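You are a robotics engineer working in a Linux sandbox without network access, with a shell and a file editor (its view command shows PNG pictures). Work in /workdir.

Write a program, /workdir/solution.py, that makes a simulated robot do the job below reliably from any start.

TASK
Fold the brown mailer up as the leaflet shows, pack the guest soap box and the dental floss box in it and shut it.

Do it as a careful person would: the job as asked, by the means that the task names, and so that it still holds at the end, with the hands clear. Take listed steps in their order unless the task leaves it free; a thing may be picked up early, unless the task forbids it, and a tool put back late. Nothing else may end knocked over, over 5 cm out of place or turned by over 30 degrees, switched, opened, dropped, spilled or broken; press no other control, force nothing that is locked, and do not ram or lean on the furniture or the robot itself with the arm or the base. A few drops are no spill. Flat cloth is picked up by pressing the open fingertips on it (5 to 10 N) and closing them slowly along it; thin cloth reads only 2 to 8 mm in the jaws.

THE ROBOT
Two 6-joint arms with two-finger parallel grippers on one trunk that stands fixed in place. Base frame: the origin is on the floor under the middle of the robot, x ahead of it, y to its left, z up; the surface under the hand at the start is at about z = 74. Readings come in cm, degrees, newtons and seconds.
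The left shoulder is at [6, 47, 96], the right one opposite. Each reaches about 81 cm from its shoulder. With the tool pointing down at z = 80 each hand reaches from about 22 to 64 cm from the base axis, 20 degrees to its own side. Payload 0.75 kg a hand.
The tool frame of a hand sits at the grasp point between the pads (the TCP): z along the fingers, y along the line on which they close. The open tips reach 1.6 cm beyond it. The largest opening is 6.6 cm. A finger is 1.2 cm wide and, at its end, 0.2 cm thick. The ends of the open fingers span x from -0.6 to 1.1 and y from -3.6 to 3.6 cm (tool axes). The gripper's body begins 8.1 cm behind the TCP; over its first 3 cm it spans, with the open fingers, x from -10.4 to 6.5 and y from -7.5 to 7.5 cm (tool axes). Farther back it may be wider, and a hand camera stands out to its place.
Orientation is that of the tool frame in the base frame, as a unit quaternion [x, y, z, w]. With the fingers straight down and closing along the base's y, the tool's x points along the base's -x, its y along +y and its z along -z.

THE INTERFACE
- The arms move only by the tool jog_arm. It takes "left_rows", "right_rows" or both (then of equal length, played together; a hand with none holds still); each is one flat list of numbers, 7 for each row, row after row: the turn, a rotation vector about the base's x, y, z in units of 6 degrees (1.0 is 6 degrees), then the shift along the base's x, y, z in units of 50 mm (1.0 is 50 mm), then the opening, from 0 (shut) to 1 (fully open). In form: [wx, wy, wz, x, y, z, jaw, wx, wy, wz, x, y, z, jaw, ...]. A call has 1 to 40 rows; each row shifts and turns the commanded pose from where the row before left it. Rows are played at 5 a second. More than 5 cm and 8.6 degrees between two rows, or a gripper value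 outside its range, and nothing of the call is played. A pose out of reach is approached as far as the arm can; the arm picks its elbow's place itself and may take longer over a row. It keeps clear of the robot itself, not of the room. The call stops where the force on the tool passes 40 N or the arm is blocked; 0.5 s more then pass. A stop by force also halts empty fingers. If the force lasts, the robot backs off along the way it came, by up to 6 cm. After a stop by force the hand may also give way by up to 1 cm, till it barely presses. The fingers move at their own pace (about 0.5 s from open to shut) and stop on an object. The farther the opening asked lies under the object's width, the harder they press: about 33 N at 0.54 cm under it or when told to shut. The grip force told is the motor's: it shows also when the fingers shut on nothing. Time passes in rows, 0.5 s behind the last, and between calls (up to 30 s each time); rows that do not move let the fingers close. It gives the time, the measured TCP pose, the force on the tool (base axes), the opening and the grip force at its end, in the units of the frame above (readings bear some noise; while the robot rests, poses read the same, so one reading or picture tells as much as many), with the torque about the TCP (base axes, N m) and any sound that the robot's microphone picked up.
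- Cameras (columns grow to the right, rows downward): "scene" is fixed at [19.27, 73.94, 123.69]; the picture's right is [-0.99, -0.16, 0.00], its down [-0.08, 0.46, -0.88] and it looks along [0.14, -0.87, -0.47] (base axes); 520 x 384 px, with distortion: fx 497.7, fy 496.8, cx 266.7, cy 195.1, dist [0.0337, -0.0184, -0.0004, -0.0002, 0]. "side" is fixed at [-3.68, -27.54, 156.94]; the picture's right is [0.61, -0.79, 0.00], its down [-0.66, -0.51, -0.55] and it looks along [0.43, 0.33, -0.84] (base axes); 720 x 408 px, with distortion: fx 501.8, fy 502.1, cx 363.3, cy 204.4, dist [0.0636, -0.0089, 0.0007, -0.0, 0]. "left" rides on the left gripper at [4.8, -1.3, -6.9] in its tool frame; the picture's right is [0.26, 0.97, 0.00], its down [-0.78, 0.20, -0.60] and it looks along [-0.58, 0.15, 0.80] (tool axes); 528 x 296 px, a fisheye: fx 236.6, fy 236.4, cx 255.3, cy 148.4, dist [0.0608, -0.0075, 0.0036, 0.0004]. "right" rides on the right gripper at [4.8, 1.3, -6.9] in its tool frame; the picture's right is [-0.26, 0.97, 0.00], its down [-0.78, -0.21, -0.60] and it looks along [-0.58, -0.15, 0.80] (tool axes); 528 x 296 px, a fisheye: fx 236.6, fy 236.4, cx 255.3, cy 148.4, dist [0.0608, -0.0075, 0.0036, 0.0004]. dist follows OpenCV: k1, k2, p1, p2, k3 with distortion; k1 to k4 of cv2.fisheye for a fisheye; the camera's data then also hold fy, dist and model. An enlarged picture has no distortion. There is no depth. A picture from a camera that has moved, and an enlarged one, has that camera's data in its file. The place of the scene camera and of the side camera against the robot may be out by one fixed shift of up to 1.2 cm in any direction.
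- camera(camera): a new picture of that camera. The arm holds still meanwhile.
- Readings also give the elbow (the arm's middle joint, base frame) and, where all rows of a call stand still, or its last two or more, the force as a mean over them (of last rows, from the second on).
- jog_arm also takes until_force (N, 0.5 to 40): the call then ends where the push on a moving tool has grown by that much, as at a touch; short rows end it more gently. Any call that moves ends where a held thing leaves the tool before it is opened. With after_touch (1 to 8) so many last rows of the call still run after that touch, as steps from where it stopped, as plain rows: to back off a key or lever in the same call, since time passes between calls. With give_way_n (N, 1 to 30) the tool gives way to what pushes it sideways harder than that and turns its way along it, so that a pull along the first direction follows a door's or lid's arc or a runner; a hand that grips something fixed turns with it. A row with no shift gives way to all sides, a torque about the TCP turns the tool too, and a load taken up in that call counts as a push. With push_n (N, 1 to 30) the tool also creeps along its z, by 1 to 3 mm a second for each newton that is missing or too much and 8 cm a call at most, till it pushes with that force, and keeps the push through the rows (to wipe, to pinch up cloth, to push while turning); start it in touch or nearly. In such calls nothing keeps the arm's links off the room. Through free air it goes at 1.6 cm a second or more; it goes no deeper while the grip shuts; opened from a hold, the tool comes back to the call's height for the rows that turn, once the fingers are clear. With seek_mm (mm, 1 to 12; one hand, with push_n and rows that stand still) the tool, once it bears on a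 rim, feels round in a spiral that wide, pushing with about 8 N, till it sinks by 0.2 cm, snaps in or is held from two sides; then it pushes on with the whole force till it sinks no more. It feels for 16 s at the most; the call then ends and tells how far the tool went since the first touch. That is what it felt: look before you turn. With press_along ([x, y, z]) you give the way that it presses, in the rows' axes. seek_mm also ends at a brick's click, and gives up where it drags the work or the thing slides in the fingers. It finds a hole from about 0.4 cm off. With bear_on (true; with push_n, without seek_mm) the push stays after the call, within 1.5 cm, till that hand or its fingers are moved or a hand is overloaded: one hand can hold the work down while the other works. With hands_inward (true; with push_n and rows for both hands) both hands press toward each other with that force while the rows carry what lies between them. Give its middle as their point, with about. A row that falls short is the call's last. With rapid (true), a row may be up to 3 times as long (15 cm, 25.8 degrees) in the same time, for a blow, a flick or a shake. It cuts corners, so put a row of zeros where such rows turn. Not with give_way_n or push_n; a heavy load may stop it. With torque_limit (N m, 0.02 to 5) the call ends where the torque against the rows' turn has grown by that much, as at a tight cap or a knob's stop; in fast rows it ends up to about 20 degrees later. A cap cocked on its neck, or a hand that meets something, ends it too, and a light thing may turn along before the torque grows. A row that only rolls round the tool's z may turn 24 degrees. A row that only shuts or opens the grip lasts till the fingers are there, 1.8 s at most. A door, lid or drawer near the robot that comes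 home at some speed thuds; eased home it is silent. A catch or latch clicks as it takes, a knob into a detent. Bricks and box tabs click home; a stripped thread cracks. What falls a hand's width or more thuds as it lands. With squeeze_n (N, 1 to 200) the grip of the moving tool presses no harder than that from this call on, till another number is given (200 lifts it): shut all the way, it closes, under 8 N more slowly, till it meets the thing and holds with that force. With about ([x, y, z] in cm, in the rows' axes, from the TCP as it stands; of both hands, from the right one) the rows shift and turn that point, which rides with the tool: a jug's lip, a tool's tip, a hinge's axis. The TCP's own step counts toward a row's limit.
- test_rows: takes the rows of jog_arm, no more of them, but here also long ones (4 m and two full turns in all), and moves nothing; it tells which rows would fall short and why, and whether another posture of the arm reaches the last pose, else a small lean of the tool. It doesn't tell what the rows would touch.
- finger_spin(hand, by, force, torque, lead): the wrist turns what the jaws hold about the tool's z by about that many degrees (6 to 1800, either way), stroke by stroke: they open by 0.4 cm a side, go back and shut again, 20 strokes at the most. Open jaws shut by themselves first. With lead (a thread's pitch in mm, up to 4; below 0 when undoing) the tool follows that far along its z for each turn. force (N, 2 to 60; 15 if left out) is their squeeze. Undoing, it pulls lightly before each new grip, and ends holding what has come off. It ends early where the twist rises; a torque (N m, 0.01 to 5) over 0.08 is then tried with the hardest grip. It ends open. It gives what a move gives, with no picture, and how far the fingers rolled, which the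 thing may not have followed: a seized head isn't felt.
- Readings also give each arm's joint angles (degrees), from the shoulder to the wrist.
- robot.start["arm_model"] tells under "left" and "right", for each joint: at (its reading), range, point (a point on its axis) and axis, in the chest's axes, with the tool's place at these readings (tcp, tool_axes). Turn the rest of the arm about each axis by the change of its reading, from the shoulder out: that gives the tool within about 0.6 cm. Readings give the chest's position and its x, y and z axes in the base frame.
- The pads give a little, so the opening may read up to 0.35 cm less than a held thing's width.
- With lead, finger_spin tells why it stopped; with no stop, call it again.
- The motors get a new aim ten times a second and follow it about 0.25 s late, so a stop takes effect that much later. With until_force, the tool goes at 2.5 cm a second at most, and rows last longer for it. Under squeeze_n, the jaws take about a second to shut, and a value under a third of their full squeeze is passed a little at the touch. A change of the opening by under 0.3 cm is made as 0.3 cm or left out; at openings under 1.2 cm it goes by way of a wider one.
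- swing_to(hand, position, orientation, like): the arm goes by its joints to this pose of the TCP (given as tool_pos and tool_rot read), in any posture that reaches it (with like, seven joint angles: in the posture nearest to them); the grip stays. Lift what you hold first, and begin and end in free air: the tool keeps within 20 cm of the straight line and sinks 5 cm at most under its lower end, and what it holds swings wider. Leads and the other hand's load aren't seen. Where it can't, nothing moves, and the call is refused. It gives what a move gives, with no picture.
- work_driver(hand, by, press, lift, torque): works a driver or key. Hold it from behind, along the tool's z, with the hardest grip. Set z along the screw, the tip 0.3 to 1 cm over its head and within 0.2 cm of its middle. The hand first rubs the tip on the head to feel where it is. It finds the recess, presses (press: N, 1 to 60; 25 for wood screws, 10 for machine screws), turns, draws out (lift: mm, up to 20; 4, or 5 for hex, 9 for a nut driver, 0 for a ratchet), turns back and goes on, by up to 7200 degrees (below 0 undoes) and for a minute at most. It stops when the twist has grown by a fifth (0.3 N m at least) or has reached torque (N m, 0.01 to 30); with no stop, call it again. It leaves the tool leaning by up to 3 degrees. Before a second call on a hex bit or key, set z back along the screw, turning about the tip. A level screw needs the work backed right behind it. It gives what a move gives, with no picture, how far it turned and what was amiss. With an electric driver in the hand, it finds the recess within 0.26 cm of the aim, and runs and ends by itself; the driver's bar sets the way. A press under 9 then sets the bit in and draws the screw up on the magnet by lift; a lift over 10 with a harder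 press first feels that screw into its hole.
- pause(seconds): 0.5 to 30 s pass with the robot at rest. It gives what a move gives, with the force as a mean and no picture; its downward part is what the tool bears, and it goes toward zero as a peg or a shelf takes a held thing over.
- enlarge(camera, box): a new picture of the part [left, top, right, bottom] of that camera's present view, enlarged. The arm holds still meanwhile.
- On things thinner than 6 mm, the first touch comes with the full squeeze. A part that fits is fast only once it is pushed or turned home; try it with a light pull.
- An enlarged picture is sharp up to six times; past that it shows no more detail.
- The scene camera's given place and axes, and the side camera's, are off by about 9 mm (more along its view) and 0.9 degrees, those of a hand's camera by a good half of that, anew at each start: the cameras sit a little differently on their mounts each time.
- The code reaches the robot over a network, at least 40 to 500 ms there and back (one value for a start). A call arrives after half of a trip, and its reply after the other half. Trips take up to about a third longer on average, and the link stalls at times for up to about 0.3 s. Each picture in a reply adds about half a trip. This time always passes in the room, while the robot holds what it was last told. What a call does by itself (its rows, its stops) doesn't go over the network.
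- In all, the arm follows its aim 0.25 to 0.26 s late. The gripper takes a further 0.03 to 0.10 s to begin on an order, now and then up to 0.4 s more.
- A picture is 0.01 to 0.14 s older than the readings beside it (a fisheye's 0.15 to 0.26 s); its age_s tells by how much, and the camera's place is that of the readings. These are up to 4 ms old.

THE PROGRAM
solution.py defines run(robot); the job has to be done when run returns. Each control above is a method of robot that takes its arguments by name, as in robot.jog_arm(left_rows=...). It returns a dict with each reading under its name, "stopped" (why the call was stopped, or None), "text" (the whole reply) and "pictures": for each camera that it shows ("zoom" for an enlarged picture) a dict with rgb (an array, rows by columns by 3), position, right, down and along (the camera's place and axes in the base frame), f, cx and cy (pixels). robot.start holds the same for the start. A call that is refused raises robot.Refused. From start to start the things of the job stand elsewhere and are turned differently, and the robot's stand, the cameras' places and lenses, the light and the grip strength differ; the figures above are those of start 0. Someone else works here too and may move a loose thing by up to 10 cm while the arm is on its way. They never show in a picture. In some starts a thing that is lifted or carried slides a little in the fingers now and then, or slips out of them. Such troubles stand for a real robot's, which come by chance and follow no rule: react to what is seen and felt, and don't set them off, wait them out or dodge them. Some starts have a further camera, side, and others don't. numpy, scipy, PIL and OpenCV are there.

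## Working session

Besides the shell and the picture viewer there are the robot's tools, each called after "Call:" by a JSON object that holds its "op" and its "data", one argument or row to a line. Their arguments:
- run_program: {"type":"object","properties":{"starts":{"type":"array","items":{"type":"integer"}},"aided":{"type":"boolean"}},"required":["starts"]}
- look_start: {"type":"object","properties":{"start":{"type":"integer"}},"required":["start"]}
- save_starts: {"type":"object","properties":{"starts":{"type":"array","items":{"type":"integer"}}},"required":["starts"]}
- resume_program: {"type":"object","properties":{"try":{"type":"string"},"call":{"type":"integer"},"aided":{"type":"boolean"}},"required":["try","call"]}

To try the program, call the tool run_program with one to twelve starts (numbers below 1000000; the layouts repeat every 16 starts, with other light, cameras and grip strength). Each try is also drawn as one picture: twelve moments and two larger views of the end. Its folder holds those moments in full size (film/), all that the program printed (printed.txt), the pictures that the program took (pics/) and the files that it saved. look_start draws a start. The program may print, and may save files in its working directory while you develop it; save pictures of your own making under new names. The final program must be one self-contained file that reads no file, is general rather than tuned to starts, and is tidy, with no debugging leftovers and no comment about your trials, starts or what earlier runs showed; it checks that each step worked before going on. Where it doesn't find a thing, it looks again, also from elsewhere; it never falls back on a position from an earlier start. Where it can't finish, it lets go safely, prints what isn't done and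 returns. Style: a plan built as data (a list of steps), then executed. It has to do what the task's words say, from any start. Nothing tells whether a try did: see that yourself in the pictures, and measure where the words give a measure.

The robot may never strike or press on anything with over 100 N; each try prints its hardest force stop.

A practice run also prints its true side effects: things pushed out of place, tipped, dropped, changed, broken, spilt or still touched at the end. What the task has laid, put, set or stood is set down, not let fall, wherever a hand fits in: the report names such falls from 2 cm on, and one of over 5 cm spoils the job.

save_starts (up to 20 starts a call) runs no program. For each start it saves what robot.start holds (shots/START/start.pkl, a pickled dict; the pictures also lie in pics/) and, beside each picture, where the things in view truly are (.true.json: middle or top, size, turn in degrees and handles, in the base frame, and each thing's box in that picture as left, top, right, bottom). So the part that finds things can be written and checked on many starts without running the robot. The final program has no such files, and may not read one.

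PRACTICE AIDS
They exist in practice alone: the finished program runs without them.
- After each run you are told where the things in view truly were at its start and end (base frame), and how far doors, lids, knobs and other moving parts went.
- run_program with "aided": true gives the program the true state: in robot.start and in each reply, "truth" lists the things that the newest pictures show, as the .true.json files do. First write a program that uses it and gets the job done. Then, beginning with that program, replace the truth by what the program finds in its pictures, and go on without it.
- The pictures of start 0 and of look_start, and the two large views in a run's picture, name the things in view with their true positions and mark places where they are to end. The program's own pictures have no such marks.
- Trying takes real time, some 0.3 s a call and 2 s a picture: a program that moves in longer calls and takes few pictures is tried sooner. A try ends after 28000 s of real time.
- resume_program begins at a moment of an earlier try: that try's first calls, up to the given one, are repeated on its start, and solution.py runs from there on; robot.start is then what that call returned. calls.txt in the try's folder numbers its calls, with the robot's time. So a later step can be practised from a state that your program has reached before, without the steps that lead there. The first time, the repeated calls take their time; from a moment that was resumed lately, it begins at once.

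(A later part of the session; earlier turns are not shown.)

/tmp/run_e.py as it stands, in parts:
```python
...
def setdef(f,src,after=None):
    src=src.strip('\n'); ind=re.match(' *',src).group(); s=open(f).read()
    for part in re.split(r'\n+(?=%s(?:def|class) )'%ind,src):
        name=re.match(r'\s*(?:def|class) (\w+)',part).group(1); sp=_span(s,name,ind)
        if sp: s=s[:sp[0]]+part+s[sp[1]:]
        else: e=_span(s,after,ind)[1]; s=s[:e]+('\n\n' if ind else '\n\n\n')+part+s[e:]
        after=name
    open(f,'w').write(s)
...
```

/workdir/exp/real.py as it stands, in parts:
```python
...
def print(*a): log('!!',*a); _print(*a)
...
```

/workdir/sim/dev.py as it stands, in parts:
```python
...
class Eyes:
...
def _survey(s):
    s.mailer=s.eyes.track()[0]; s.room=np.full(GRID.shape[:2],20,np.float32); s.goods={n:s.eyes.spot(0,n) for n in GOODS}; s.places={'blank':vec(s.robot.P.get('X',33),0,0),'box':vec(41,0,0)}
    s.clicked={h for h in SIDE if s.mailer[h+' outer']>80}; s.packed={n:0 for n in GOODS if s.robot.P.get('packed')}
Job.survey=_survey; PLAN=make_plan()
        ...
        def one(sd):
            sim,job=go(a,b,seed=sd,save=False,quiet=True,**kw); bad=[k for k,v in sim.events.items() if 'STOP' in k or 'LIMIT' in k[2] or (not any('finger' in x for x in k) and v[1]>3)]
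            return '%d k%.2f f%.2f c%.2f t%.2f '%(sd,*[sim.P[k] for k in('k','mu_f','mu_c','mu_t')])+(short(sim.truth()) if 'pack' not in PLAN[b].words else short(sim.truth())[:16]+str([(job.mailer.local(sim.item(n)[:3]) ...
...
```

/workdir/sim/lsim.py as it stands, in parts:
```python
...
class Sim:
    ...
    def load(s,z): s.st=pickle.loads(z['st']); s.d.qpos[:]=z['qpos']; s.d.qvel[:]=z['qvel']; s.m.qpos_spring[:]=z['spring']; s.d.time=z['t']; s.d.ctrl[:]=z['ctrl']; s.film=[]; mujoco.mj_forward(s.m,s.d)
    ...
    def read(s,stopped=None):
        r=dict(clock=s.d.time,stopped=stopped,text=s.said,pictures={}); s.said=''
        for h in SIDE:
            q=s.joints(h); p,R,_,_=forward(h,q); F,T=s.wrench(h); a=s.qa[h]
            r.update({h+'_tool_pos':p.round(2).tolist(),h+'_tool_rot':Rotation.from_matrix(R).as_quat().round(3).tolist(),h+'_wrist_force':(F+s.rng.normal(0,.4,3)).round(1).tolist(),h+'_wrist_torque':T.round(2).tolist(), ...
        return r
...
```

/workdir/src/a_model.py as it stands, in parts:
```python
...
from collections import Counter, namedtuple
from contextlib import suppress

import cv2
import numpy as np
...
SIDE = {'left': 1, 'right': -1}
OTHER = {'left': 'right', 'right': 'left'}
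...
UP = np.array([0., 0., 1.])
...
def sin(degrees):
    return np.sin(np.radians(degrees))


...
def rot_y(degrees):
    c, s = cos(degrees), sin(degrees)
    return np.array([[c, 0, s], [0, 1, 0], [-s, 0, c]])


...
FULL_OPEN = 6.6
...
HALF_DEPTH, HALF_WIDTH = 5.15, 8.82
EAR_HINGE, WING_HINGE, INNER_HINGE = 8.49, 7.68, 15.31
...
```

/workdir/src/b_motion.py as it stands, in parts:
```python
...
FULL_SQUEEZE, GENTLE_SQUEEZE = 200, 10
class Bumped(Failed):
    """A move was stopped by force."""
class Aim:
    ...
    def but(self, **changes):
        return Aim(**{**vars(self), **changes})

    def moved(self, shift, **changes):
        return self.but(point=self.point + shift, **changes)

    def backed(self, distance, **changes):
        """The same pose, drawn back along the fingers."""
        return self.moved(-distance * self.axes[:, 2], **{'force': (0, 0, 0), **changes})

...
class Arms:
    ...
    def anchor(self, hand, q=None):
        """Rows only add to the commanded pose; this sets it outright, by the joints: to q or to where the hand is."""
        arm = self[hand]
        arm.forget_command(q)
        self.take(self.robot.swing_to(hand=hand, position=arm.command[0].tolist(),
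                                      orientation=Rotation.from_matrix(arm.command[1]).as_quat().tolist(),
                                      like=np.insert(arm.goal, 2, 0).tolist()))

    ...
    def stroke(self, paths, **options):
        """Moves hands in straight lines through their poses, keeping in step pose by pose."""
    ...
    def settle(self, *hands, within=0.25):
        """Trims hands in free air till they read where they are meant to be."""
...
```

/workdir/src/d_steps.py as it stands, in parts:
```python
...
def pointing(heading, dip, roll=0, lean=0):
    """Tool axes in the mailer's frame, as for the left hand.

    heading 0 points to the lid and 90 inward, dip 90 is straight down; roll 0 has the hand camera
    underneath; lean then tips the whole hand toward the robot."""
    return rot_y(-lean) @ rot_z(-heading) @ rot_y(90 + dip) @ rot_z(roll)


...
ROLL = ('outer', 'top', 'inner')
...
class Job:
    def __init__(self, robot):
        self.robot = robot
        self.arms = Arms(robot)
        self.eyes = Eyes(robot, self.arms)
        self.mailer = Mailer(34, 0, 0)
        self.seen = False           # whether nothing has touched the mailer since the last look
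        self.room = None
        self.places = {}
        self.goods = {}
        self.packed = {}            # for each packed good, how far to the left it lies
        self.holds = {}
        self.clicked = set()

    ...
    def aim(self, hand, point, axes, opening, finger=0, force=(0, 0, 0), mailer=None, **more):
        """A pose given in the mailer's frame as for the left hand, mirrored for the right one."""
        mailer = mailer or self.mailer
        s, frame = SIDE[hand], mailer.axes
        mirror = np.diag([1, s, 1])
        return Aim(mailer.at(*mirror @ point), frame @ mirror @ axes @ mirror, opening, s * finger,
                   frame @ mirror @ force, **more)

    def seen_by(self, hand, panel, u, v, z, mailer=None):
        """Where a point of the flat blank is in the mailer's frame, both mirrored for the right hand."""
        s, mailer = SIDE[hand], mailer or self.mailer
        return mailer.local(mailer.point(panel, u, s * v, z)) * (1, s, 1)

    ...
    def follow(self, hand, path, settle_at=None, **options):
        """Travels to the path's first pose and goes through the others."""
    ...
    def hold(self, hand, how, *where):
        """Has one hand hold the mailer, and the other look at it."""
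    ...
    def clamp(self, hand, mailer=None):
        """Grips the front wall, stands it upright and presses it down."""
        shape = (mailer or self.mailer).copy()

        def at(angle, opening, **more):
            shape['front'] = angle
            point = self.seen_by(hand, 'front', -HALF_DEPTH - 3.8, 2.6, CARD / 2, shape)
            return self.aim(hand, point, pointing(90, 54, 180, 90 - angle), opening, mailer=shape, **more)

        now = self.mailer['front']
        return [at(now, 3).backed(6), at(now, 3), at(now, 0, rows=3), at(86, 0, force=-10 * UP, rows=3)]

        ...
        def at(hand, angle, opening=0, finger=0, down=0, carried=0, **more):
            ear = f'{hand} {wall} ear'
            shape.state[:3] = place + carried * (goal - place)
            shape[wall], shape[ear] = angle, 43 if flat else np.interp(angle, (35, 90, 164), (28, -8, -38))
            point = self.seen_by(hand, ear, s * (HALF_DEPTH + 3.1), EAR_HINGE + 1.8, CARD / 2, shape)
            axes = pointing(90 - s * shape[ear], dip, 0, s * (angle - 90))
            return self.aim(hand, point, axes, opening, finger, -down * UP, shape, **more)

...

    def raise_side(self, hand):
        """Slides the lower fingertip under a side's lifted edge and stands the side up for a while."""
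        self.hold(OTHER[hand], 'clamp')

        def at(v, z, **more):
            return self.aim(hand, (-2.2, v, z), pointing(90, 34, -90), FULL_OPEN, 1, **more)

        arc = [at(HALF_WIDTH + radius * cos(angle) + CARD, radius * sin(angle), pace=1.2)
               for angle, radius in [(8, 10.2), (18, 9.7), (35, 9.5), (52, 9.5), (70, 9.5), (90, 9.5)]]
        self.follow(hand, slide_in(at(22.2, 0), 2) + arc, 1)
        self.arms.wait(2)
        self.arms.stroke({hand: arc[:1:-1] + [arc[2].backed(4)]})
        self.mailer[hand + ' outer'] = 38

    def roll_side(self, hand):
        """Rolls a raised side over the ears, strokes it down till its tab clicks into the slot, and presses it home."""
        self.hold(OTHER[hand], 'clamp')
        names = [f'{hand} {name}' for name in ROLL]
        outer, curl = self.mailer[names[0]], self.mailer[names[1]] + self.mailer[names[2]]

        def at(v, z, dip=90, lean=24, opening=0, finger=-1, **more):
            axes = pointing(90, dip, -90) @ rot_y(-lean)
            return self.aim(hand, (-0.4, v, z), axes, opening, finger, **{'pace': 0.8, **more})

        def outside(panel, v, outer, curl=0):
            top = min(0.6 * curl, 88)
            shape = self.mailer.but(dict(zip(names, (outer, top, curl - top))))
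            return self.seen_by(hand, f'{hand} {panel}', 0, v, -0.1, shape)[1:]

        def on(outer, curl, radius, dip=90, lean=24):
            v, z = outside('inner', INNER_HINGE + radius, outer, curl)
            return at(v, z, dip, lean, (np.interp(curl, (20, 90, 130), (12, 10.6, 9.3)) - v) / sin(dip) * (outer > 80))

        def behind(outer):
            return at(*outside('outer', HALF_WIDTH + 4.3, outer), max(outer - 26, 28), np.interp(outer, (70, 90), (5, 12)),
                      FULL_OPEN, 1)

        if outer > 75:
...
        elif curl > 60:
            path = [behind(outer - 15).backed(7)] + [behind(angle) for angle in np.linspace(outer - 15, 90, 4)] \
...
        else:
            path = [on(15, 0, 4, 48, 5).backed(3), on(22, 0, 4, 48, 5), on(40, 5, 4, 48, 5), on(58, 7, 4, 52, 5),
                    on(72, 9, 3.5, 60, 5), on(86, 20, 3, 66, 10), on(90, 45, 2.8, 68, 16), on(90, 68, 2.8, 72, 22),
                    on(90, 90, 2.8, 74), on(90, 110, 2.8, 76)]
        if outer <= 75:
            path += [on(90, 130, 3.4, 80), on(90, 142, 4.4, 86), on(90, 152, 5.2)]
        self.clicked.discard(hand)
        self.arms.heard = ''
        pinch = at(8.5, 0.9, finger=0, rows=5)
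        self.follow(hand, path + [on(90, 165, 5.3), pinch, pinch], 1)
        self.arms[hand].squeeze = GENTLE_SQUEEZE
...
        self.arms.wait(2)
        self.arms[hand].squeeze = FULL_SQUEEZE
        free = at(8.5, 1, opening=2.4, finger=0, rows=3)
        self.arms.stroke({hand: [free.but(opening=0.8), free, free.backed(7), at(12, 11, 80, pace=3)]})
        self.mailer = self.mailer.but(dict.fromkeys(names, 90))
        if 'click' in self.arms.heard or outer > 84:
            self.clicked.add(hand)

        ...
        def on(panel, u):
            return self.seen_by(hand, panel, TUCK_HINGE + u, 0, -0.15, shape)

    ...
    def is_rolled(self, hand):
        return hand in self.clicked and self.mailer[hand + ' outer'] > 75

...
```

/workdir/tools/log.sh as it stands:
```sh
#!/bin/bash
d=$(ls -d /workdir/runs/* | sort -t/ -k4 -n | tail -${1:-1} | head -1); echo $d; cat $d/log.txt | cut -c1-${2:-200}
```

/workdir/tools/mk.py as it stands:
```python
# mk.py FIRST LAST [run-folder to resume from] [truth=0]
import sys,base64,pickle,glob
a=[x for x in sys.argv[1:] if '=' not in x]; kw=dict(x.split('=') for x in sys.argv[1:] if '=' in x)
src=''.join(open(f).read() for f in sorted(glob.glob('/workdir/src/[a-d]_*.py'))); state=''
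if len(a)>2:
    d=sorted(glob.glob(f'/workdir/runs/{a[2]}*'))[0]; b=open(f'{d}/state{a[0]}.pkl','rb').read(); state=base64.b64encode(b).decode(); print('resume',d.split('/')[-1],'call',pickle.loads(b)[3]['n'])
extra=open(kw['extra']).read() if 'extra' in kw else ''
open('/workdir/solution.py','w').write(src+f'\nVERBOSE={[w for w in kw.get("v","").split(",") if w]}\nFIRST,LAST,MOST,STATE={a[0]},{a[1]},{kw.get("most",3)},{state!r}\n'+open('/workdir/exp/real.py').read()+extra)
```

```bash
cd /workdir && export OMP_NUM_THREADS=1; I="back=85,front=85,be=85,fe=84,x=40.3"
python3 sim/dev.py 21 21 "init=$I,lo=43,li=9" seed=1 mu_f=1.7 tr=1,22,31,2 | cut -c1-250 & python3 sim/dev.py 21 21 "init=$I,lo=47,lt=42,li=60" seed=1 tr=1,19,28,2 > /tmp/o2; wait; cut -c1-250 /tmp/o2
```

```text
21 roll the left side in t=40 M 40.7 3.2 1 | front=89 back=87 lbe=94 lfe=91 lo=73 lt=61 li=122 rbe=84 rfe=85 ro=6 rt=3 ri=3
     max  lo=90 lt=86 |     front/Rf 37N@11; L inner/Lf 389N@21; L_hand/tuck 24N@26; L outer/Lf 73N@27; L_hand/lid 21N@32; bottom/Lf 225N@32; L top/Lf 0N@34; L front ear/Lf 51N@34; L back ear/Lf 60N@34
22.2 (-0.27 13.11 9.47) (-0.27 13.32 9.33) M 41.8 -0.9 -1 | lfe=86 lo=60 lt=4 li=11 
22.6 (-0.30 12.29 9.47) (-0.30 11.77 9.78) M 41.8 -0.9 -1 | lfe=87 lo=69 lt=5 li=11 
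23.0 (-0.26 12.44 8.72) (-0.24 9.92 10.02) M 41.8 -0.9 -1 | lfe=88 lo=78 lt=7 li=13 
23.4 (-0.23 12.58 8.19) (-0.21 8.70 9.93) M 41.8 -0.9 -1 | lbe=89 lfe=89 lo=84 lt=9 li=15 
23.8 (-0.21 11.94 7.56) (-0.20 7.16 9.58) M 41.8 -0.9 -1 | lbe=90 lfe=90 lo=89 lt=14 li=21 
24.2 (-0.24 11.53 6.68) (-0.20 6.43 8.55) M 41.8 -0.9 -1 | lbe=89 lfe=89 lo=86 lt=18 li=45 
24.6 (-0.21 10.80 5.86) (-0.21 5.70 7.44) M 41.8 -0.9 -1 | lbe=89 lfe=89 lo=88 lt=21 li=62 
25.0 (-0.25 10.42 5.01) (-0.20 5.97 6.18) M 41.8 -0.9 -1 | lfe=89 lo=83 lt=50 li=58 
25.4 (-0.25 9.72 4.24) (-0.20 5.84 5.07) M 41.8 -0.9 -1 | lbe=89 lfe=89 lo=85 lt=65 li=58 
25.8 (-0.21 9.48 3.40) (-0.16 5.44 3.90) M 41.8 -1.0 -1 | lbe=89 lfe=89 lo=89 lt=74 li=60 
26.2 (-0.23 10.10 2.53) (0.05 6.28 2.73) M 42.1 -1.2 -3 | lbe=89 lfe=89 lo=88 lt=77 li=75 
26.6 (-0.08 9.95 1.84) (0.14 7.17 1.90) M 42.2 -1.3 -3 | lbe=89 lfe=89 lo=89 lt=86 li=82 
27.0 (-0.01 9.11 1.77) (0.14 7.30 1.85) M 42.2 -1.3 -3 | lbe=89 lfe=89 lo=89 lt=84 li=86 
27.4 (0.02 9.02 1.78) (0.08 7.98 1.82) M 42.1 -1.2 -2 | lbe=90 lfe=90 lo=90 lt=76 li=105 
27.8 (0.04 9.09 1.75) (0.09 8.10 1.78) M 42.0 -1.1 -2 | lbe=89 lfe=89 lo=88 lt=76 li=105 
28.2 (0.05 9.05 1.75) (0.11 8.07 1.78) M 42.0 -1.0 -2 | lbe=89 lfe=89 lo=89 lt=76 li=105 
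28.6 (0.06 9.03 1.75) (0.11 8.05 1.78) M 41.9 -0.9 -2 | lbe=89 lfe=89 lo=89 lt=76 li=106 
29.0 (0.06 8.97 1.76) (0.11 7.96 1.78) M 41.9 -0.9 -2 | lbe=89 lfe=90 lo=89 lt=76 li=105 
29.4 (0.07 9.02 1.73) (0.11 8.05 1.75) M 41.9 -0.8 -2 | lbe=89 lfe=89 lo=89 lt=76 li=105 
29.8 (0.07 8.96 1.71) (0.11 7.98 1.73) M 41.9 -0.8 -2 | lbe=89 lfe=89 lo=89 lt=75 li=105 
30.2 (0.06 9.04 1.50) (0.09 8.09 1.52) M 41.9 -0.7 -2 | lbe=89 lfe=89 lo=88 lt=75 li=107 
30.6 (0.01 8.96 1.55) (0.05 7.78 1.56) M 41.9 -0.6 -2 | lbe=90 lfe=90 lo=90 lt=72 li=106 tilt 2
31.0 (-0.02 8.94 1.82) (0.00 7.62 1.84) M 42.0 -0.7 -1 | lbe=89 lfe=90 lo=89 lt=74 li=102 ro=3 tilt 4
FAILED 21 Bumped('stopped in row 26 (left hand): the force on the tool passed its limit')
21 roll the left side in t=25 M 42.5 -1.4 -2 | front=87 back=91 lbe=111 lfe=88 lo=77 lt=3 li=116 rbe=84 rfe=84
     max  lt=41 |     front/Rf 24N@10; L outer/Lf 21N@20; L inner/Lf 39N@22; L top/Lf 12N@23; L_hand/tuck 31N@24; STOP/stopped in row 26 (L hand): t 40N@25
19.0 (-0.52 12.77 1.97) (-0.52 9.60 7.76) M 42.0 -0.9 -1 |  
19.4 (-0.74 12.66 2.14) (-0.67 9.59 7.99) M 42.0 -0.9 -1 |  
20.2 (-0.64 12.19 2.77) (-0.60 9.14 8.62) M 42.0 -1.0 -1 |  
20.6 (-0.65 11.46 3.50) (-0.54 7.64 8.88) M 42.0 -1.0 -1 | lo=54 
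21.0 (-0.68 10.89 3.76) (-0.59 6.15 8.35) M 42.0 -1.0 -1 | lfe=86 lo=63 
21.4 (-0.73 10.24 4.08) (-0.68 4.75 7.75) M 42.1 -1.0 -1 | lfe=87 lo=72 
21.8 (-0.63 9.64 4.12) (-0.55 3.67 6.94) M 42.1 -1.0 -1 | lfe=88 lo=81 
22.2 (-0.63 9.77 4.07) (-0.50 3.68 6.65) M 42.1 -1.1 -1 | lfe=88 lo=79 
22.6 (-0.62 9.86 4.03) (-0.49 3.86 6.25) M 42.1 -1.1 -1 | lfe=88 lo=78 li=65 
23.0 (-0.46 10.08 3.86) (-0.42 4.37 5.53) M 42.1 -1.1 -1 | lfe=87 lo=73 lt=26 li=84 
23.4 (-0.36 10.30 3.78) (-0.36 4.87 5.17) M 42.1 -1.1 -1 | lfe=87 lo=72 lt=4 li=111 
23.8 (-0.38 10.46 3.78) (-0.39 5.01 5.04) M 42.1 -1.1 -0 | lbe=91 lfe=88 lo=71 lt=7 li=112 
24.2 (-0.34 10.32 3.83) (-0.37 4.86 4.93) M 42.0 -1.0 -0 | lbe=103 lfe=88 lo=72 lt=6 li=112 
24.6 (-0.28 10.03 3.97) (-0.23 4.50 4.66) M 42.1 -1.1 -1 | lbe=113 lfe=88 lo=77 lt=5 li=114 
25.0 (-0.30 10.03 4.36) (-0.01 4.39 4.86) M 42.6 -1.3 -2 | lbe=112 lfe=88 lo=77 lt=3 li=115 
25.4 (-0.29 10.04 4.20) (-0.06 4.45 4.76) M 42.5 -1.4 -2 | lbe=111 lfe=88 lo=77 lt=3 li=116 
```

```bash
cd /workdir && export OMP_NUM_THREADS=1 && tools/e <<'EOF'
sub(D,"return self.aim(hand, (-0.4, v, z), axes, opening, finger, **{'pace': 0.8, **more})","return self.aim(hand, (-0.8, v, z), axes, opening, finger, **{'pace': 0.8, **more})")
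sub(D,"def at(v, z, dip=90, lean=24, opening=0","def at(v, z, dip=90, lean=26, opening=0")
sub(D,"def on(outer, curl, radius, dip=90, lean=24)","def on(outer, curl, radius, dip=90, lean=26)")
sub(D,"""            path = [behind(outer - 15).backed(7)] + [behind(angle) for angle in np.linspace(outer - 15, 90, 4)] \\
                + [behind(94).but(rows=4), on(90, 105, 4.5, 74, 20).but(opening=5.7), on(90, 115, 3.5, 77).but(opening=4.6, rows=4)]""",
"""            path = [behind(outer - 15).backed(7)] + [behind(angle) for angle in np.linspace(outer - 15, 90, 4)] \\
                + [at(9, z, dip, lean, opening, 1, force=(0, -push, 0), rows=4) for z, dip, lean, opening, push in
                   [(4.4, 66, 16, 6, 3.5), (4.4, 73, 22, 4.8, 3), (4.3, 77, 26, 4.1, 1.5)]]""")
EOF
I="back=85,front=85,be=85,fe=84,x=40.3"
python3 sim/dev.py 21 21 "init=$I,lo=43,li=9" seeds=8 mu_f=1.5| cut -c1-2,27-; python3 sim/dev.py 21 21 "init=$I,lo=52,lt=58,li=49" seeds=8 mu_f=1.5| cut -c1-2,27-;  python3 sim/dev.py 21 21 "init=$I,lo=47,lt=42,li=60" seeds=8 | cut -c1-2,27-
```

```text
FAin row 12 (left hand): the force on the tool passed its limit')
FAin row 12 (left hand): the force on the tool passed its limit')
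1 M 41.6 -0.8 -1 | front=87 back=88 lbe=90 lfe=90 lo=90 lt=90 li=90 rbe=84 rfe=84 
2 M 41.2 0.1 2 | front=85 back=86 lbe=90 lfe=90 lo=90 lt=90 li=90 rbe=85 rfe=82 
3 M 39.5 -0.1 2 | front=87 back=85 lbe=90 lfe=90 lo=90 lt=90 li=90 rbe=81 rfe=83 
4 M 40.2 0.2 -3 | front=85 back=85 lbe=90 lfe=90 lo=90 lt=90 li=90 rbe=86 rfe=83 
5 M 39.3 0.0 1 | front=86 back=85 lbe=90 lfe=90 lo=90 lt=90 li=90 rbe=83 rfe=84 21/STOP/stopped in row 12 (lef
6 M 41.2 0.4 1 | front=86 back=85 lbe=90 lfe=90 lo=90 lt=90 li=90 rbe=87 rfe=84 
7 M 39.3 -0.6 -2 | front=86 back=85 lbe=90 lfe=90 lo=90 lt=90 li=90 rbe=85 rfe=83 
8 M 39.7 -1.5 -0 | front=86 back=87 lbe=90 lfe=90 lo=90 lt=90 li=90 rbe=87 rfe=80 21/STOP/stopped in row 12 (lef
FAin row 12 (left hand): the force on the tool passed its limit')
FAin row 12 (left hand): the force on the tool passed its limit')
1 M 41.9 -1.0 -0 | front=86 back=88 lbe=90 lfe=89 lo=90 lt=90 li=90 rbe=84 rfe=84 21/STOP/stopped in row 12 (lef
2 M 40.5 -0.3 2 | front=86 back=85 lbe=90 lfe=89 lo=90 lt=90 li=90 rbe=85 rfe=82 21/STOP/stopped in row 12 (lef
3 M 39.5 -0.0 2 | front=86 back=85 lbe=90 lfe=90 lo=90 lt=90 li=90 rbe=81 rfe=83 
4 M 40.0 0.1 -3 | front=86 back=86 lbe=90 lfe=90 lo=90 lt=90 li=90 rbe=86 rfe=83 
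5 M 39.1 0.2 0 | front=86 back=85 lbe=90 lfe=89 lo=90 lt=90 li=90 rbe=83 rfe=84 21/STOP/stopped in row 12 (lef
6 M 41.3 0.2 0 | front=86 back=85 lbe=90 lfe=90 lo=90 lt=90 li=90 rbe=87 rfe=84 
7 M 39.6 -0.4 -2 | front=86 back=85 lbe=90 lfe=90 lo=90 lt=90 li=90 rbe=85 rfe=83 
8 M 39.8 -1.6 -0 | front=87 back=87 lbe=90 lfe=90 lo=90 lt=90 li=90 rbe=87 rfe=80 
1 M 41.8 -1.0 -0 | front=86 back=87 lbe=90 lfe=90 lo=90 lt=90 li=90 rbe=84 rfe=84 
2 M 40.2 -0.2 2 | front=86 back=85 lbe=90 lfe=90 lo=90 lt=90 li=90 rbe=85 rfe=82 
3 M 39.6 -0.1 2 | front=86 back=85 lbe=90 lfe=90 lo=90 lt=90 li=90 rbe=81 rfe=83 
4 M 40.0 0.2 -3 | front=86 back=85 lbe=90 lfe=90 lo=90 lt=90 li=90 rbe=86 rfe=83 
5 M 39.2 0.2 -0 | front=86 back=85 lbe=90 lfe=90 lo=90 lt=90 li=90 rbe=83 rfe=84 
6 M 40.9 0.0 1 | front=86 back=85 lbe=90 lfe=90 lo=90 lt=90 li=90 rbe=87 rfe=84 
7 M 39.5 -0.4 -2 | front=86 back=84 lbe=89 lfe=89 lo=89 lt=81 li=92 rbe=85 rfe=83 
8 M 39.7 -1.6 -0 | front=87 back=87 lbe=90 lfe=90 lo=90 lt=90 li=90 rbe=87 rfe=80 
```

```bash
cd /workdir && export OMP_NUM_THREADS=1 && tools/e <<'EOF'
sub(D,"""        self.arms[hand].squeeze = GENTLE_SQUEEZE
        self.arms.stroke({hand: [pinch, pinch.backed(-0.2, force=-20 * UP, rows=7)]})""","""        self.arms[hand].squeeze = SLIDING_SQUEEZE
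        self.arms.stroke({hand: [pinch, pinch.but(force=-14 * UP, rows=7)]})""")
sub(B,"FULL_SQUEEZE, GENTLE_SQUEEZE = 200, 10","FULL_SQUEEZE, GENTLE_SQUEEZE, SLIDING_SQUEEZE = 200, 10, 6")
sub(B,"""            elif 'out of reach' in reply['text']:
                for hand in tracks:
                    self.anchor(hand)
                raise Bumped('a pose was out of reach')
""","""            elif 'out of reach' in reply['text']:
                if max(map(float, re.findall(r'short by ([\\d.]+) cm', reply['text'])), default=9) > 1.5:
                    for hand in tracks:
                        self.anchor(hand)
                    raise Bumped('a pose was out of reach')
                for hand in tracks:
                    aim = self[hand].aim
                    self.anchor(hand, self[hand].wanted)
                    self[hand].aim = aim
""")
EOF
python3 tools/mk.py 23 23 059_start6 v=roll,slow,fine most=3
```

```text
resume 059_start6 call 520
```

Call:
{"op": "resume_program", "data": {
  "try": "059_start6",
  "call": 520,
  "aided": true
}}

```text
start 6: the program ran to its end; ended at 1181 s after 187 calls; force stops 0; side effects: order box front is still touched; picture: runs/060_start6/film.png
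truly, at the start (base frame, cm): brown mailer middle [32.1, -5.0, 74.1], turned -96.0 degrees; guest soap box middle [46.5, 18.6, 74.9], turned 88.0 degrees; brown mailer inside top [32.5, -5.1, 74.3], turned -96.0 degrees; dental floss box middle [26.6, -31.5, 74.8], turned 8.0 degrees; brown mailer right wall top middle [30.7, -19.9, 74.1], turned to -0.0 degrees (shut 90.0, open 0.0); brown mailer right back ear middle [39.0, -16.5, 74.1], turned to 0.0 degrees (shut 90.0, open 0.0); brown mailer right inner wall middle [30.4, -23.1, 74.1], turned to -0.0 degrees (shut 90.0, open 0.0); brown mailer right outer wall middle [31.0, -16.7, 74.1], turned to -0.0 degrees (shut 90.0, open 0.0); brown mailer right lid wing middle [47.1, -16.3, 74.1], turned to 0.0 degrees (shut 90.0, open 0.0); brown mailer right front ear middle [23.2, -14.9, 74.1], turned to -0.0 degrees (shut 90.0, open 0.0); brown mailer back wall middle [40.2, -5.8, 74.1], turned to -0.0 degrees (shut 90.0, open 0.0); brown mailer left front ear middle [25.3, 6.4, 74.1], turned to -0.0 degrees (shut 90.0, open 0.0); brown mailer left outer wall middle [33.3, 6.7, 74.1], turned to -0.0 degrees (shut 90.0, open 0.0); brown mailer left wall top middle [33.6, 9.9, 74.1], turned to -0.0 degrees (shut 90.0, open 0.0); brown mailer front wall middle [24.2, -4.2, 74.1], turned to 0.0 degrees (shut 90.0, open 0.0); brown mailer lid middle [48.0, -6.6, 74.1], turned to -0.0 degrees (shut 90.0, open 0.0)
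truly, at the end (base frame, cm): brown mailer middle [40.1, 0.0, 74.5], turned -89.0 degrees; guest soap box middle [46.3, 34.7, 74.9], turned 106.0 degrees; brown mailer inside top [40.5, 0.0, 74.6], turned -89.0 degrees; dental floss box middle [26.6, -31.5, 74.8], turned 8.0 degrees; brown mailer front wall middle [34.8, -0.1, 77.0], turned to 89.0 degrees (shut 90.0, open 0.0); brown mailer left front ear middle [36.8, 8.4, 77.1], turned to 89.4 degrees (shut 90.0, open 0.0); brown mailer left inner wall middle [39.8, 8.1, 77.6], turned to 99.0 degrees (shut 90.0, open 0.0); brown mailer left wall top middle [39.6, 8.5, 80.3], turned to 80.2 degrees (shut 90.0, open 0.0); brown mailer left outer wall middle [39.8, 8.8, 77.4], turned to 89.6 degrees (shut 90.0, open 0.0); brown mailer back wall middle [45.1, 0.1, 77.7], turned to 89.3 degrees (shut 90.0, open 0.0); brown mailer lid middle [44.8, 0.1, 85.6], turned to -0.5 degrees (shut 90.0, open 0.0); brown mailer right front ear middle [37.2, -8.6, 77.1], turned to 89.4 degrees (shut 90.0, open 0.0); brown mailer right lid wing middle [44.9, -9.7, 85.6], turned to 0.7 degrees (shut 90.0, open 0.0); brown mailer right inner wall middle [40.1, -8.2, 77.6], turned to 98.4 degrees (shut 90.0, open 0.0); brown mailer right wall top middle [39.9, -8.5, 80.3], turned to 80.8 degrees (shut 90.0, open 0.0); brown mailer left lid wing middle [44.6, 9.9, 85.6], turned to 0.1 degrees (shut 90.0, open 0.0)
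truly, parts that move: brown mailer right wall top turns from 90 (shut) to 0 (open) degrees: -0 at the start, -0 to 98.7 on the way, 80.8 at the end; brown mailer right back ear turns from 90 (shut) to 0 (open) degrees: 0 at the start, 0 to 90 on the way, 89.4 at the end; brown mailer right inner wall turns from 90 (shut) to 0 (open) degrees: -0 at the start, -0 to 108.7 on the way, 98.4 at the end; brown mailer right outer wall turns from 90 (shut) to 0 (open) degrees: -0 at the start, -0 to 90.4 on the way, 89.6 at the end; brown mailer right lid wing turns from 90 (shut) to 0 (open) degrees: 0 at the start, 0 to 0.7 on the way, 0.7 at the end; brown mailer right front ear turns from 90 (shut) to 0 (open) degrees: -0 at the start, -0 to 90 on the way, 89.4 at the end; brown mailer back wall turns from 90 (shut) to 0 (open) degrees: -0 at the start, -0 to 89.3 on the way, 89.3 at the end; brown mailer left front ear turns from 90 (shut) to 0 (open) degrees: -0 at the start, -0 to 90.1 on the way, 89.4 at the end
```

```bash
cd /workdir && tools/log.sh 1 150 | grep -v " err M" | awk '/ aim /{if($0~/8.5 /)print; next}1' | sed 's/x c\([0-9]*\) M [-0-9. ]* |/x \1/' | grep -v "^ *x [0-9]* *$"
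```

```text
/workdir/runs/060_start6
   x 526 front=86 back=86 lbe=88 lfe=88 lo=53 lt=58 li=49 rbe=84 rfe=86 ro=3 rt=1 ri=9 
   x 529 lo=69 
   x 532 lbe=89 lfe=89 lo=86 
   x 535 lo=90 
   x 538 lbe=90 lfe=90 
   x 541 lt=60 li=50 
   x 544 lbe=88 lfe=89 lo=84 lt=66 li=63 
   x 547 lo=86 lt=68 li=74 
   x 550 lo=88 lt=77 
   x 553 lbe=89 lfe=89 lo=88 lt=83 li=77 
      l aim [-0.8  8.5  0.9] d [ 0.16 -0.18  0.6 ] F [ 5. -8.  0.] 0.86
   x 556 lo=90 lt=70 li=110 
      l aim [-0.8  8.5  0.9] d [ 0.16 -0.18  0.6 ] F [ 4. -7.  0.] 0.86
      l aim [-0.8  8.5  0.9] d [ 0.14 -0.14  0.61] F [ 5. -7.  9.] 0.86
   wait c563 M 40.2 0.0 0.0 |  
#24 [21] roll left side in t977 c568 M 40.6 -0.2 0.4 | front=83 back=86 lbe=77 lfe=76 lo=89 lt=90 li=90 rbe=83 rfe=86 rt=4 ri=4 UNDONE
      l aim [-0.8  8.5  0.9] d [0.33 0.06 0.15] F [ 5. -9. -1.] 0.83
   TXT call 573 heard: click
      l aim [-0.8  8.5  0.9] d [0.27 0.09 0.11] F [ 5. -6.  6.] 0.9
   wait c576 M 40.1 0.1 1.0 | front=86 back=87 lt=80 li=100 
#25 [21] roll left side in t1008 c581 M 40.5 -0.2 1.1 |  
   x 596 front=88 back=89 li=99 tilt 3
   x 599  tilt 2
   x 602 ro=5 tilt 2
   x 605 ro=11 rt=4 ri=12 tilt 2
   x 608 back=88 lid=6 ro=23 rt=8 ri=15 tilt 3
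   x 611 ro=40 tilt 3
   x 614 rbe=86 ro=59 tilt 3
   x 617 rbe=88 rfe=88 ro=80 rt=6 ri=14 tilt 2
#26 [22] raise right side t1071 c623 M 40.5 -0.1 1.3 | back=91 ro=42 
   x 629 lid=5 rbe=84 rfe=86 ro=43 rt=1 ri=9 tilt 2
   x 632 rbe=86 ro=57 tilt 2
   x 635 rbe=87 rfe=87 ro=69 rt=3 ri=11 tilt 2
   x 638 rbe=89 rfe=89 ro=88 tilt 2
   x 641 lid=4 rbe=90 rfe=90 ro=90 rt=19 ri=24 tilt 2
   x 644 rt=41 ri=24 tilt 1
   x 647 rt=62 tilt 1
   x 650 rt=83 ri=22 tilt 1
   x 653 rbe=89 rfe=89 ro=88 rt=98 ri=28 
   x 656 ri=38 
   x 659 back=89 ri=50 
   x 666 ro=89 ri=61 
      r aim [-0.8 -8.5  0.9] d [0.1  0.27 0.87] F [3. 5. 2.] 0.85
   x 672 front=87 lid=-1 ro=90 rt=72 ri=108 
      r aim [-0.8 -8.5  0.9] d [0.13 0.26 0.88] F [3. 6. 4.] 0.85
      r aim [-0.8 -8.5  0.9] d [0.12 0.25 0.87] F [ 4.  5. 12.] 0.91
   wait c685 M 40.3 0.2 2.0 | rt=74 ri=106 
#27 [23] roll right side in t1146 c690 M 40.4 -0.0 2.2 | rfe=79 ro=91 rt=90 ri=90 UNDONE
   TXT call 694 heard: click
      r aim [-0.8 -8.5  0.9] d [0.53 0.07 0.34] F [ 6.  8. -0.] 0.85
      r aim [-0.8 -8.5  0.9] d [ 0.37 -0.03  0.38] F [8. 8. 6.] 0.91
   wait c702 M 40.2 0.1 1.0 | lid=-1 rt=80 ri=100 tilt 1
#28 [23] roll right side in t1179 c707 M 40.2 -0.1 1.2 | front=89 lbe=89 lfe=89 rbe=89 rfe=89 
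```

```bash
cd /workdir && grep -h "click\|lt=\|rt=" runs/056_start1/log.txt | cut -c1-170 | tail -12; python3 - <<'EOF'
import pickle,numpy as np,sys
exec(open('/workdir/src/a_model.py').read())
for run in('056_start1',):
    R=pickle.load(open(f'/workdir/runs/{run}/views.pkl','rb')); last=None
    for r in R:
        t=r['things']; v=[t.get(f'{s} {n}',{}).get('now') for s in('left','right') for n in('outer wall','wall top','inner wall')]
        if v!=last and r['n']>18: print(r['n'],r['call'],v)
        last=v
EOF
```

```text
      err M 0.0 -0.1 -1.0 | rt=11 ri=-7 share 0.71
      err M 0.1 -0.1 -0.6 | rt=12 ri=-6 share 0.69
      err M 0.3 -0.2 -0.3 | rt=13 share 0.58
#26 [25] bend wings t796 c418 M 41.1 -0.2 1.7 | lbe=93 lw=49 rbe=93 rw=50 rt=94 ri=94 
      err M 0.2 -0.1 -1.5 | rw=7 rt=11 ri=-7 share 0.61
      err M 0.2 0.0 -2.0 | rt=8 ri=-8 share 0.78
      err M 0.3 -0.1 -1.6 | rt=7 ri=-9 share 0.89
#28 [27] lower lid t858 c449 M 42.2 -0.5 2.4 | front=86 lid=40 lbe=89 rbe=89 rw=91 rt=89 ri=89 
      err M 0.3 -0.0 -0.4 | rt=7 ri=-9 share 0.67
      err M 0.3 -0.0 -0.8 | rt=7 ri=-9 share 0.90
      err M 0.1 -0.2 1.0 | rt=7 ri=-8 share 0.40
      err M -0.0 0.1 -0.5 | rt=7 ri=-8 share 0.89
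19 289 [6.4, 1.0, 1.1, 4.1, 0.8, 0.9]
19 299 [45.9, 43.4, 61.1, 4.1, 0.8, 0.9]
20 309 [89.5, 90.2, 89.1, 4.1, 0.8, 0.9]
21 319 [89.5, 90.1, 89.1, 4.1, 0.8, 0.9]
21 328 [89.5, 90.1, 89.2, 89.6, 80.2, 99.0]
26 429 [89.5, 90.1, 89.2, 89.6, 80.3, 98.9]
27 438 [89.5, 90.1, 89.2, 90.4, 81.7, 97.5]
28 457 [89.5, 90.1, 89.2, 89.6, 81.7, 97.5]
29 465 [89.5, 90.1, 89.2, 90.5, 81.8, 97.5]
29 482 [89.5, 90.0, 89.2, 89.6, 81.8, 97.4]
```

```bash
cd /workdir && cat > tools/sides.py <<'EOF'
import pickle,numpy as np,sys,glob
exec(open('/workdir/src/a_model.py').read())
for run in sys.argv[1:]:
    R=pickle.load(open(glob.glob(f'/workdir/runs/{run}*/views.pkl')[0],'rb')); last=None
    for r in R:
        t=r['things']; v=[t.get(f'{s} {n}',{}).get('now') for s in('left','right') for n in('outer wall','wall top','inner wall')]+[t.get(n,{}).get('now') for n in('front wall','back wall')]+[t['brown mailer']['tilt']]
        if v!=last and max(x or 0 for x in v[:6])>20: print(r['n'],r['call'],v)
        last=v
EOF
python3 tools/sides.py 060
```

```text
23 568 [89.6, 77.5, 101.7, 3.2, 0.9, None, 85.8, 86.1, 0]
24 581 [89.6, 80.1, 99.0, 3.2, 0.9, None, 87.7, 88.4, 1]
25 590 [89.6, 80.2, 99.0, 3.1, 0.9, 8.8, 88.1, 88.6, 2]
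25 623 [89.6, 80.2, 99.0, 43.3, 1.4, 9.3, 88.3, 88.6, 2]
26 690 [89.6, 80.2, 99.0, 89.6, 78.8, 100.4, 87.6, 88.7, 2]
27 707 [89.6, 80.2, 99.0, 89.6, 80.8, 98.4, 88.9, 89.3, 4]
```

```bash
cd /workdir && export OMP_NUM_THREADS=1 && tools/e <<'EOF'
setdef(D,'''    def over_side(self, hand, v, z, dip=90, lean=26, opening=0, finger=-1, **more):
        """A pose astride a side wall, leaning away from the lid; finger -1 is the inner one."""
        axes = pointing(90, dip, -90) @ rot_y(-lean)
        return self.aim(hand, (-0.8, v, z), axes, opening, finger, **{'pace': 0.8, **more})
''',after='raise_side')
setdef(D,'''    def roll_side(self, hand):
        """Rolls a raised side over the ears and pinches it, so that its tab comes into the slot."""
        self.hold(OTHER[hand], 'clamp')
        names, at = [f'{hand} {name}' for name in ROLL], partial(self.over_side, hand)
        outer, curl = self.mailer[names[0]], self.mailer[names[1]] + self.mailer[names[2]]

        def outside(panel, v, outer, curl=0):
            top = min(0.6 * curl, 88)
            shape = self.mailer.but(dict(zip(names, (outer, top, curl - top))))
            return self.seen_by(hand, f'{hand} {panel}', 0, v, -0.1, shape)[1:]

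        def on(outer, curl, radius, dip=90, lean=26):
            v, z = outside('inner', INNER_HINGE + radius, outer, curl)
            return at(v, z, dip, lean, (np.interp(curl, (20, 90, 130), (12, 10.6, 9.3)) - v) / sin(dip) * (outer > 80))

        def behind(outer):
            return at(*outside('outer', HALF_WIDTH + 4.3, outer), max(outer - 26, 28), np.interp(outer, (70, 90), (5, 12)),
                      FULL_OPEN, 1)

        if outer > 75:
            path = [at(4.5, z, opening=5.5) for z in (9, 7, 2)]
        elif curl > 60:
            path = [behind(outer - 15).backed(7)] + [behind(angle) for angle in np.linspace(outer - 15, 90, 4)] \\
                + [at(9, 4.4, dip, lean, opening, 1, force=(0, -push, 0), rows=4)
                   for dip, lean, opening, push in [(66, 16, 6, 3.5), (73, 22, 4.8, 3), (77, 26, 4.1, 1.5)]]
        else:
            path = [on(15, 0, 4, 48, 5).backed(3), on(22, 0, 4, 48, 5), on(40, 5, 4, 48, 5), on(58, 7, 4, 52, 5),
                    on(72, 9, 3.5, 60, 5), on(86, 20, 3, 66, 10), on(90, 45, 2.8, 68, 16), on(90, 68, 2.8, 72, 22),
                    on(90, 90, 2.8, 74), on(90, 110, 2.8, 76)]
        if outer <= 75:
            path += [on(90, 130, 3.4, 80), on(90, 142, 4.4, 86), on(90, 152, 5.2)]
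        pinch = at(8.5, 0.9, finger=0, rows=5)
        self.secured[hand], self.arms.heard = 0, ''
        self.follow(hand, path + [on(90, 165, 5.3), pinch, pinch], 1)
        self.arms[hand].squeeze = SLIDING_SQUEEZE
        self.arms.stroke({hand: [pinch, pinch.but(force=-14 * UP, rows=7)]})
        self.arms[hand].squeeze = FULL_SQUEEZE
        free = pinch.but(opening=2.4, rows=3)
        self.arms.stroke({hand: [free.but(opening=0.8, force=-6 * UP), free, free.backed(7)]})
        self.mailer = self.mailer.but(dict.fromkeys(names, 90))
        self.latch_side(hand, outer > 84)
''')
setdef(D,'''    def latch_side(self, hand, stood):
        """Presses on a rolled side till its tab clicks; one that stands through three such tries also counts."""
        if 'click' not in self.arms.heard:
            over = self.over_side(hand, 8.25, 7.3, opening=0.35, finger=0, rows=3)
            self.arms.stroke({hand: [over]})
            self.arms.settle(hand)
            press = over.moved(-1.2 * UP, force=-15 * UP, rows=2)
            self.arms.stroke({hand: [press, press.but(rows=4), over]})
        self.arms.stroke({hand: [self.over_side(hand, 12, 11, 80, pace=3)]})
        self.secured[hand] += 1 if 'click' in self.arms.heard else 0.5 * stood
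''',after='roll_side')
sub(D,"""        self.secured[hand], self.arms.heard = 0, ''
""","""        if outer <= 84:
            self.secured[hand], self.arms.heard = 0, ''
""")
sub(D,"self.clicked = set()","self.secured = Counter()    # for each side, how sure it is that its tab is home")
sub(D,"return hand in self.clicked and","return self.secured[hand] >= 1 and")
sub(D,"at(86, 0, force=-10 * UP, rows=3)]","at(upright, 0, force=-10 * UP, rows=3)]")
sub(D,"        now = self.mailer['front']\n","        now, upright = self.mailer['front'], 90 if any(map(self.is_rolled, SIDE)) else 86.5\n")
sub(M,"from contextlib import suppress\n","from contextlib import suppress\nfrom functools import partial\n")
sub('sim/dev.py',"s.clicked={h for h in SIDE if s.mailer[h+' outer']>80}","s.secured=Counter({h:1 for h in SIDE if s.mailer[h+' outer']>80})")
EOF
grep -n clicked sim/*.py exp/*.py | cut -c1-200; cat sim/full.py | cut -c1-330
```

```text
sim/full.py:43:        j.mailer.state=sim.truth(); j.room=np.full(GRID.shape[:2],20,np.float32); j.places={'blank':vec(33,0,0),'box':vec(41,0,0)}; j.clicked={h for h in SIDE if j.mailer[h+' outer']>80
# whole program on the replica with rendered cameras: full.py layout seed [move=(name,t,dx,dy,dh)] [slip=n] [init=..] [last=i] [film=n]
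import sys; sys.path.insert(0,'/workdir/sim'); args=sys.argv[1:]; sys.argv=sys.argv[:1]
import dev, lsim, mujoco, time
from scipy.spatial import ConvexHull
for f in('a_model','b_motion','c_vision','d_steps'): exec(compile(open(f'/workdir/src/{f}.py').read(),f'/workdir/src/{f}.py','exec'))
class Full(lsim.Sim):
    hulls=None; move=None; slip=0; said=''; latched=()
    def camera(s,camera):
        m,d=s.m,s.d
        if camera=='scene': p=dict(position=[19.27,73.94,123.69],f=497.,cx=260,cy=192); A=np.array([[-0.99,-0.16,0],[-0.08,0.46,-0.88],[0.14,-0.87,-0.47]]).T; H,W=384,520; P=vec(*p['position']); Ar=A
        else:
            g=SIDE[camera]; C=np.array([[.26*g,.97,0],[-.78,.2*g,-.6],[-.58,.15*g,.8]]).T; u,_,w=np.linalg.svd(C); C=u@w; c=vec(4.8,-1.3*g,-6.9); H,W=296,528
            t,R=forward(camera,s.joints(camera))[:2]; p=dict(position=list(t+R@c),f=236.6,cx=255.3,cy=148.4,model='fisheye',dist=[0,0,0,0]); Ar=R@C
            b=d.body(camera+'_hand'); R=b.xmat.reshape(3,3); P=b.xpos*100+R@c; A=R@C
        p.update(right=Ar[:,0],down=Ar[:,1],along=Ar[:,2]); y,x=np.mgrid[:H,:W]; x=(x-p['cx'])/p['f']; y=(y-p['cy'])/p['f']; r=np.hypot(x,y)+1e-9
        rays=(np.stack([x*np.sin(r)/r,y*np.sin(r)/r,np.cos(r)],-1) if 'model' in p else np.stack([x,y,x*0+1],-1)/np.hypot(r,1)[...,None]).reshape(-1,3)@A.T
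        if not s.hulls: s.hulls={n:np.unique(ConvexHull(V).equations.round(4),axis=0) for n,(V,c) in s.shapes.items()}
        Z=np.full(H*W,1e9); im=np.full((H*W,3),150.)
        for n,(V,col) in s.shapes.items():
            try: b=m.geom(n).bodyid[0]
            except KeyError: continue
            R=d.xmat[b].reshape(3,3); o=(P-d.xpos[b]*100)@R; c=V.mean(0)-o; rad=np.linalg.norm(V-V.mean(0),axis=1).max(); D=np.linalg.norm(c)
            k=np.nonzero(rays@(R@c)>np.sqrt(D*D-rad*rad))[0] if D>rad else np.arange(H*W); E=s.hulls[n]
            if not len(k): continue
            den=rays[k]@(R@E[:,:3].T); t=-(E[:,:3]@o+E[:,3])/(den+1e-12); ti=np.where(den<0,t,-1e9); f=ti.argmax(1); ti=ti.max(1); ok=(ti<np.where(den>0,t,1e9).min(1))&(ti>.3)&(ti<Z[k])
            card=m.body(b).name in PANELS; col=np.array((175,145,105) if card else (58,58,58) if max(col)<100 else (200,150,150) if col[0]==235 else (120,160,185) if col[2]==235 else col,float)
            sh=(0.72+0.28*(E[:,:3]@R.T)@unit((-.3,.25,1)))*np.where(card&(np.abs(E[:,2])<.5),.6,1); Z[k[ok]]=ti[ok]; im[k[ok]]=sh[f[ok],None]*col
        p['rgb']=np.clip(cv2.GaussianBlur(im.reshape(H,W,3),(0,0),.7)+s.rng.normal(0,1.5,(H,W,3)),0,255).astype(np.uint8)
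        s.wait(0.2); return {**s.read(),'pictures':{camera:p}}
    def tick(s):
        super().tick(); q=np.degrees(s.d.qpos[s.ha])
        if s.move and s.d.time>s.move[1]:
            n,_,dx,dy,dh=s.move; s.move=None; a=s.m.joint(n).qposadr[0]; s.d.qpos[a:a+2]+=(dx/100,dy/100); mujoco.mju_mulQuat(s.d.qpos[a+3:a+7],vec(cos(dh/2),0,0,sin(dh/2)),s.d.qpos[a+3:a+7].copy()); print('   MOVED',n)
        for n in('soap','floss'):
            a=s.m.joint(n).qposadr[0]
            if s.slip and s.d.qpos[a+2]*100>74.9+s.slip: s.slip=0; s.d.qpos[a+2]-=.009; s.d.qpos[a]-=.045; print('   SLIP',n)
    def jog_arm(s,until_force=None,**k): return super().jog_arm(**k)
kw={k:eval('dict(%s)'%v if k=='init' else v) for k,v in(x.split('=',1) for x in args[2:])}; own={k:kw.pop(k,None) for k in('move','slip','init','last','film','t','view','half')}
sim=Full(int(args[0]),int(args[1]),**kw); sim.move,sim.slip=own['move'],own['slip']; att=Job.attempt; shown=[np.zeros(3+len(CREASES))]; W=[p.words for p in make_plan()]
if own['init']:
    dev.setup(sim,own['init'])
    def survey(j):
        j.mailer.state=sim.truth(); j.room=np.full(GRID.shape[:2],20,np.float32); j.places={'blank':vec(33,0,0),'box':vec(41,0,0)}; j.clicked={h for h in SIDE if j.mailer[h+' outer']>80}; j.packed={n:0 for n in GOODS if kw.get('packed')}
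        j.goods={n:Good(n,(*sim.item(n.split()[1])[:2],TABLE),0) for n in GOODS}
    Job.survey=survey
def attempt(j,st):
    if W.index(st.words)>(own['last'] or 99): raise KeyboardInterrupt
    sim.tag=str(sim.calls); att(j,st); t=sim.truth(); ch=np.abs(t-shown[0])>3.5; shown[0]=np.where(ch,t,shown[0]); err=j.mailer.state-t; err[3:]*=np.abs(err[3:])>8
    bad=['%s/%s %.0f'%(k[1],k[2],v[1]) for k,v in sim.events.items() if k[0]==sim.tag and('STOP' in k or 'LIMIT' in k[2] or (not any('finger' in x for x in k) and v[1]>3) or 'leaflet' in k or 'platform' in k)]
    print(st.words.replace('the ',''),'t%.0f'%sim.d.time,dev.short(np.r_[t[:3],(t*ch)[3:]]),*[sim.item(n) for n in('soap','floss') if n in st.words],'ERR '+dev.short(err) if np.any(np.abs(err)>doubts(.6,3,8)) else '',*bad,'' if st.done[0](j,*st.done[1:]) else 'UNDONE',flush=True)
Job.attempt=attempt
try: run(sim)
except KeyboardInterrupt: pass
if own['film']: dev.film(sim,own['film'],np.reshape(own['view'] or (200,30),(-1,2)),t=own['t'],half=own['half'] or 17)
```

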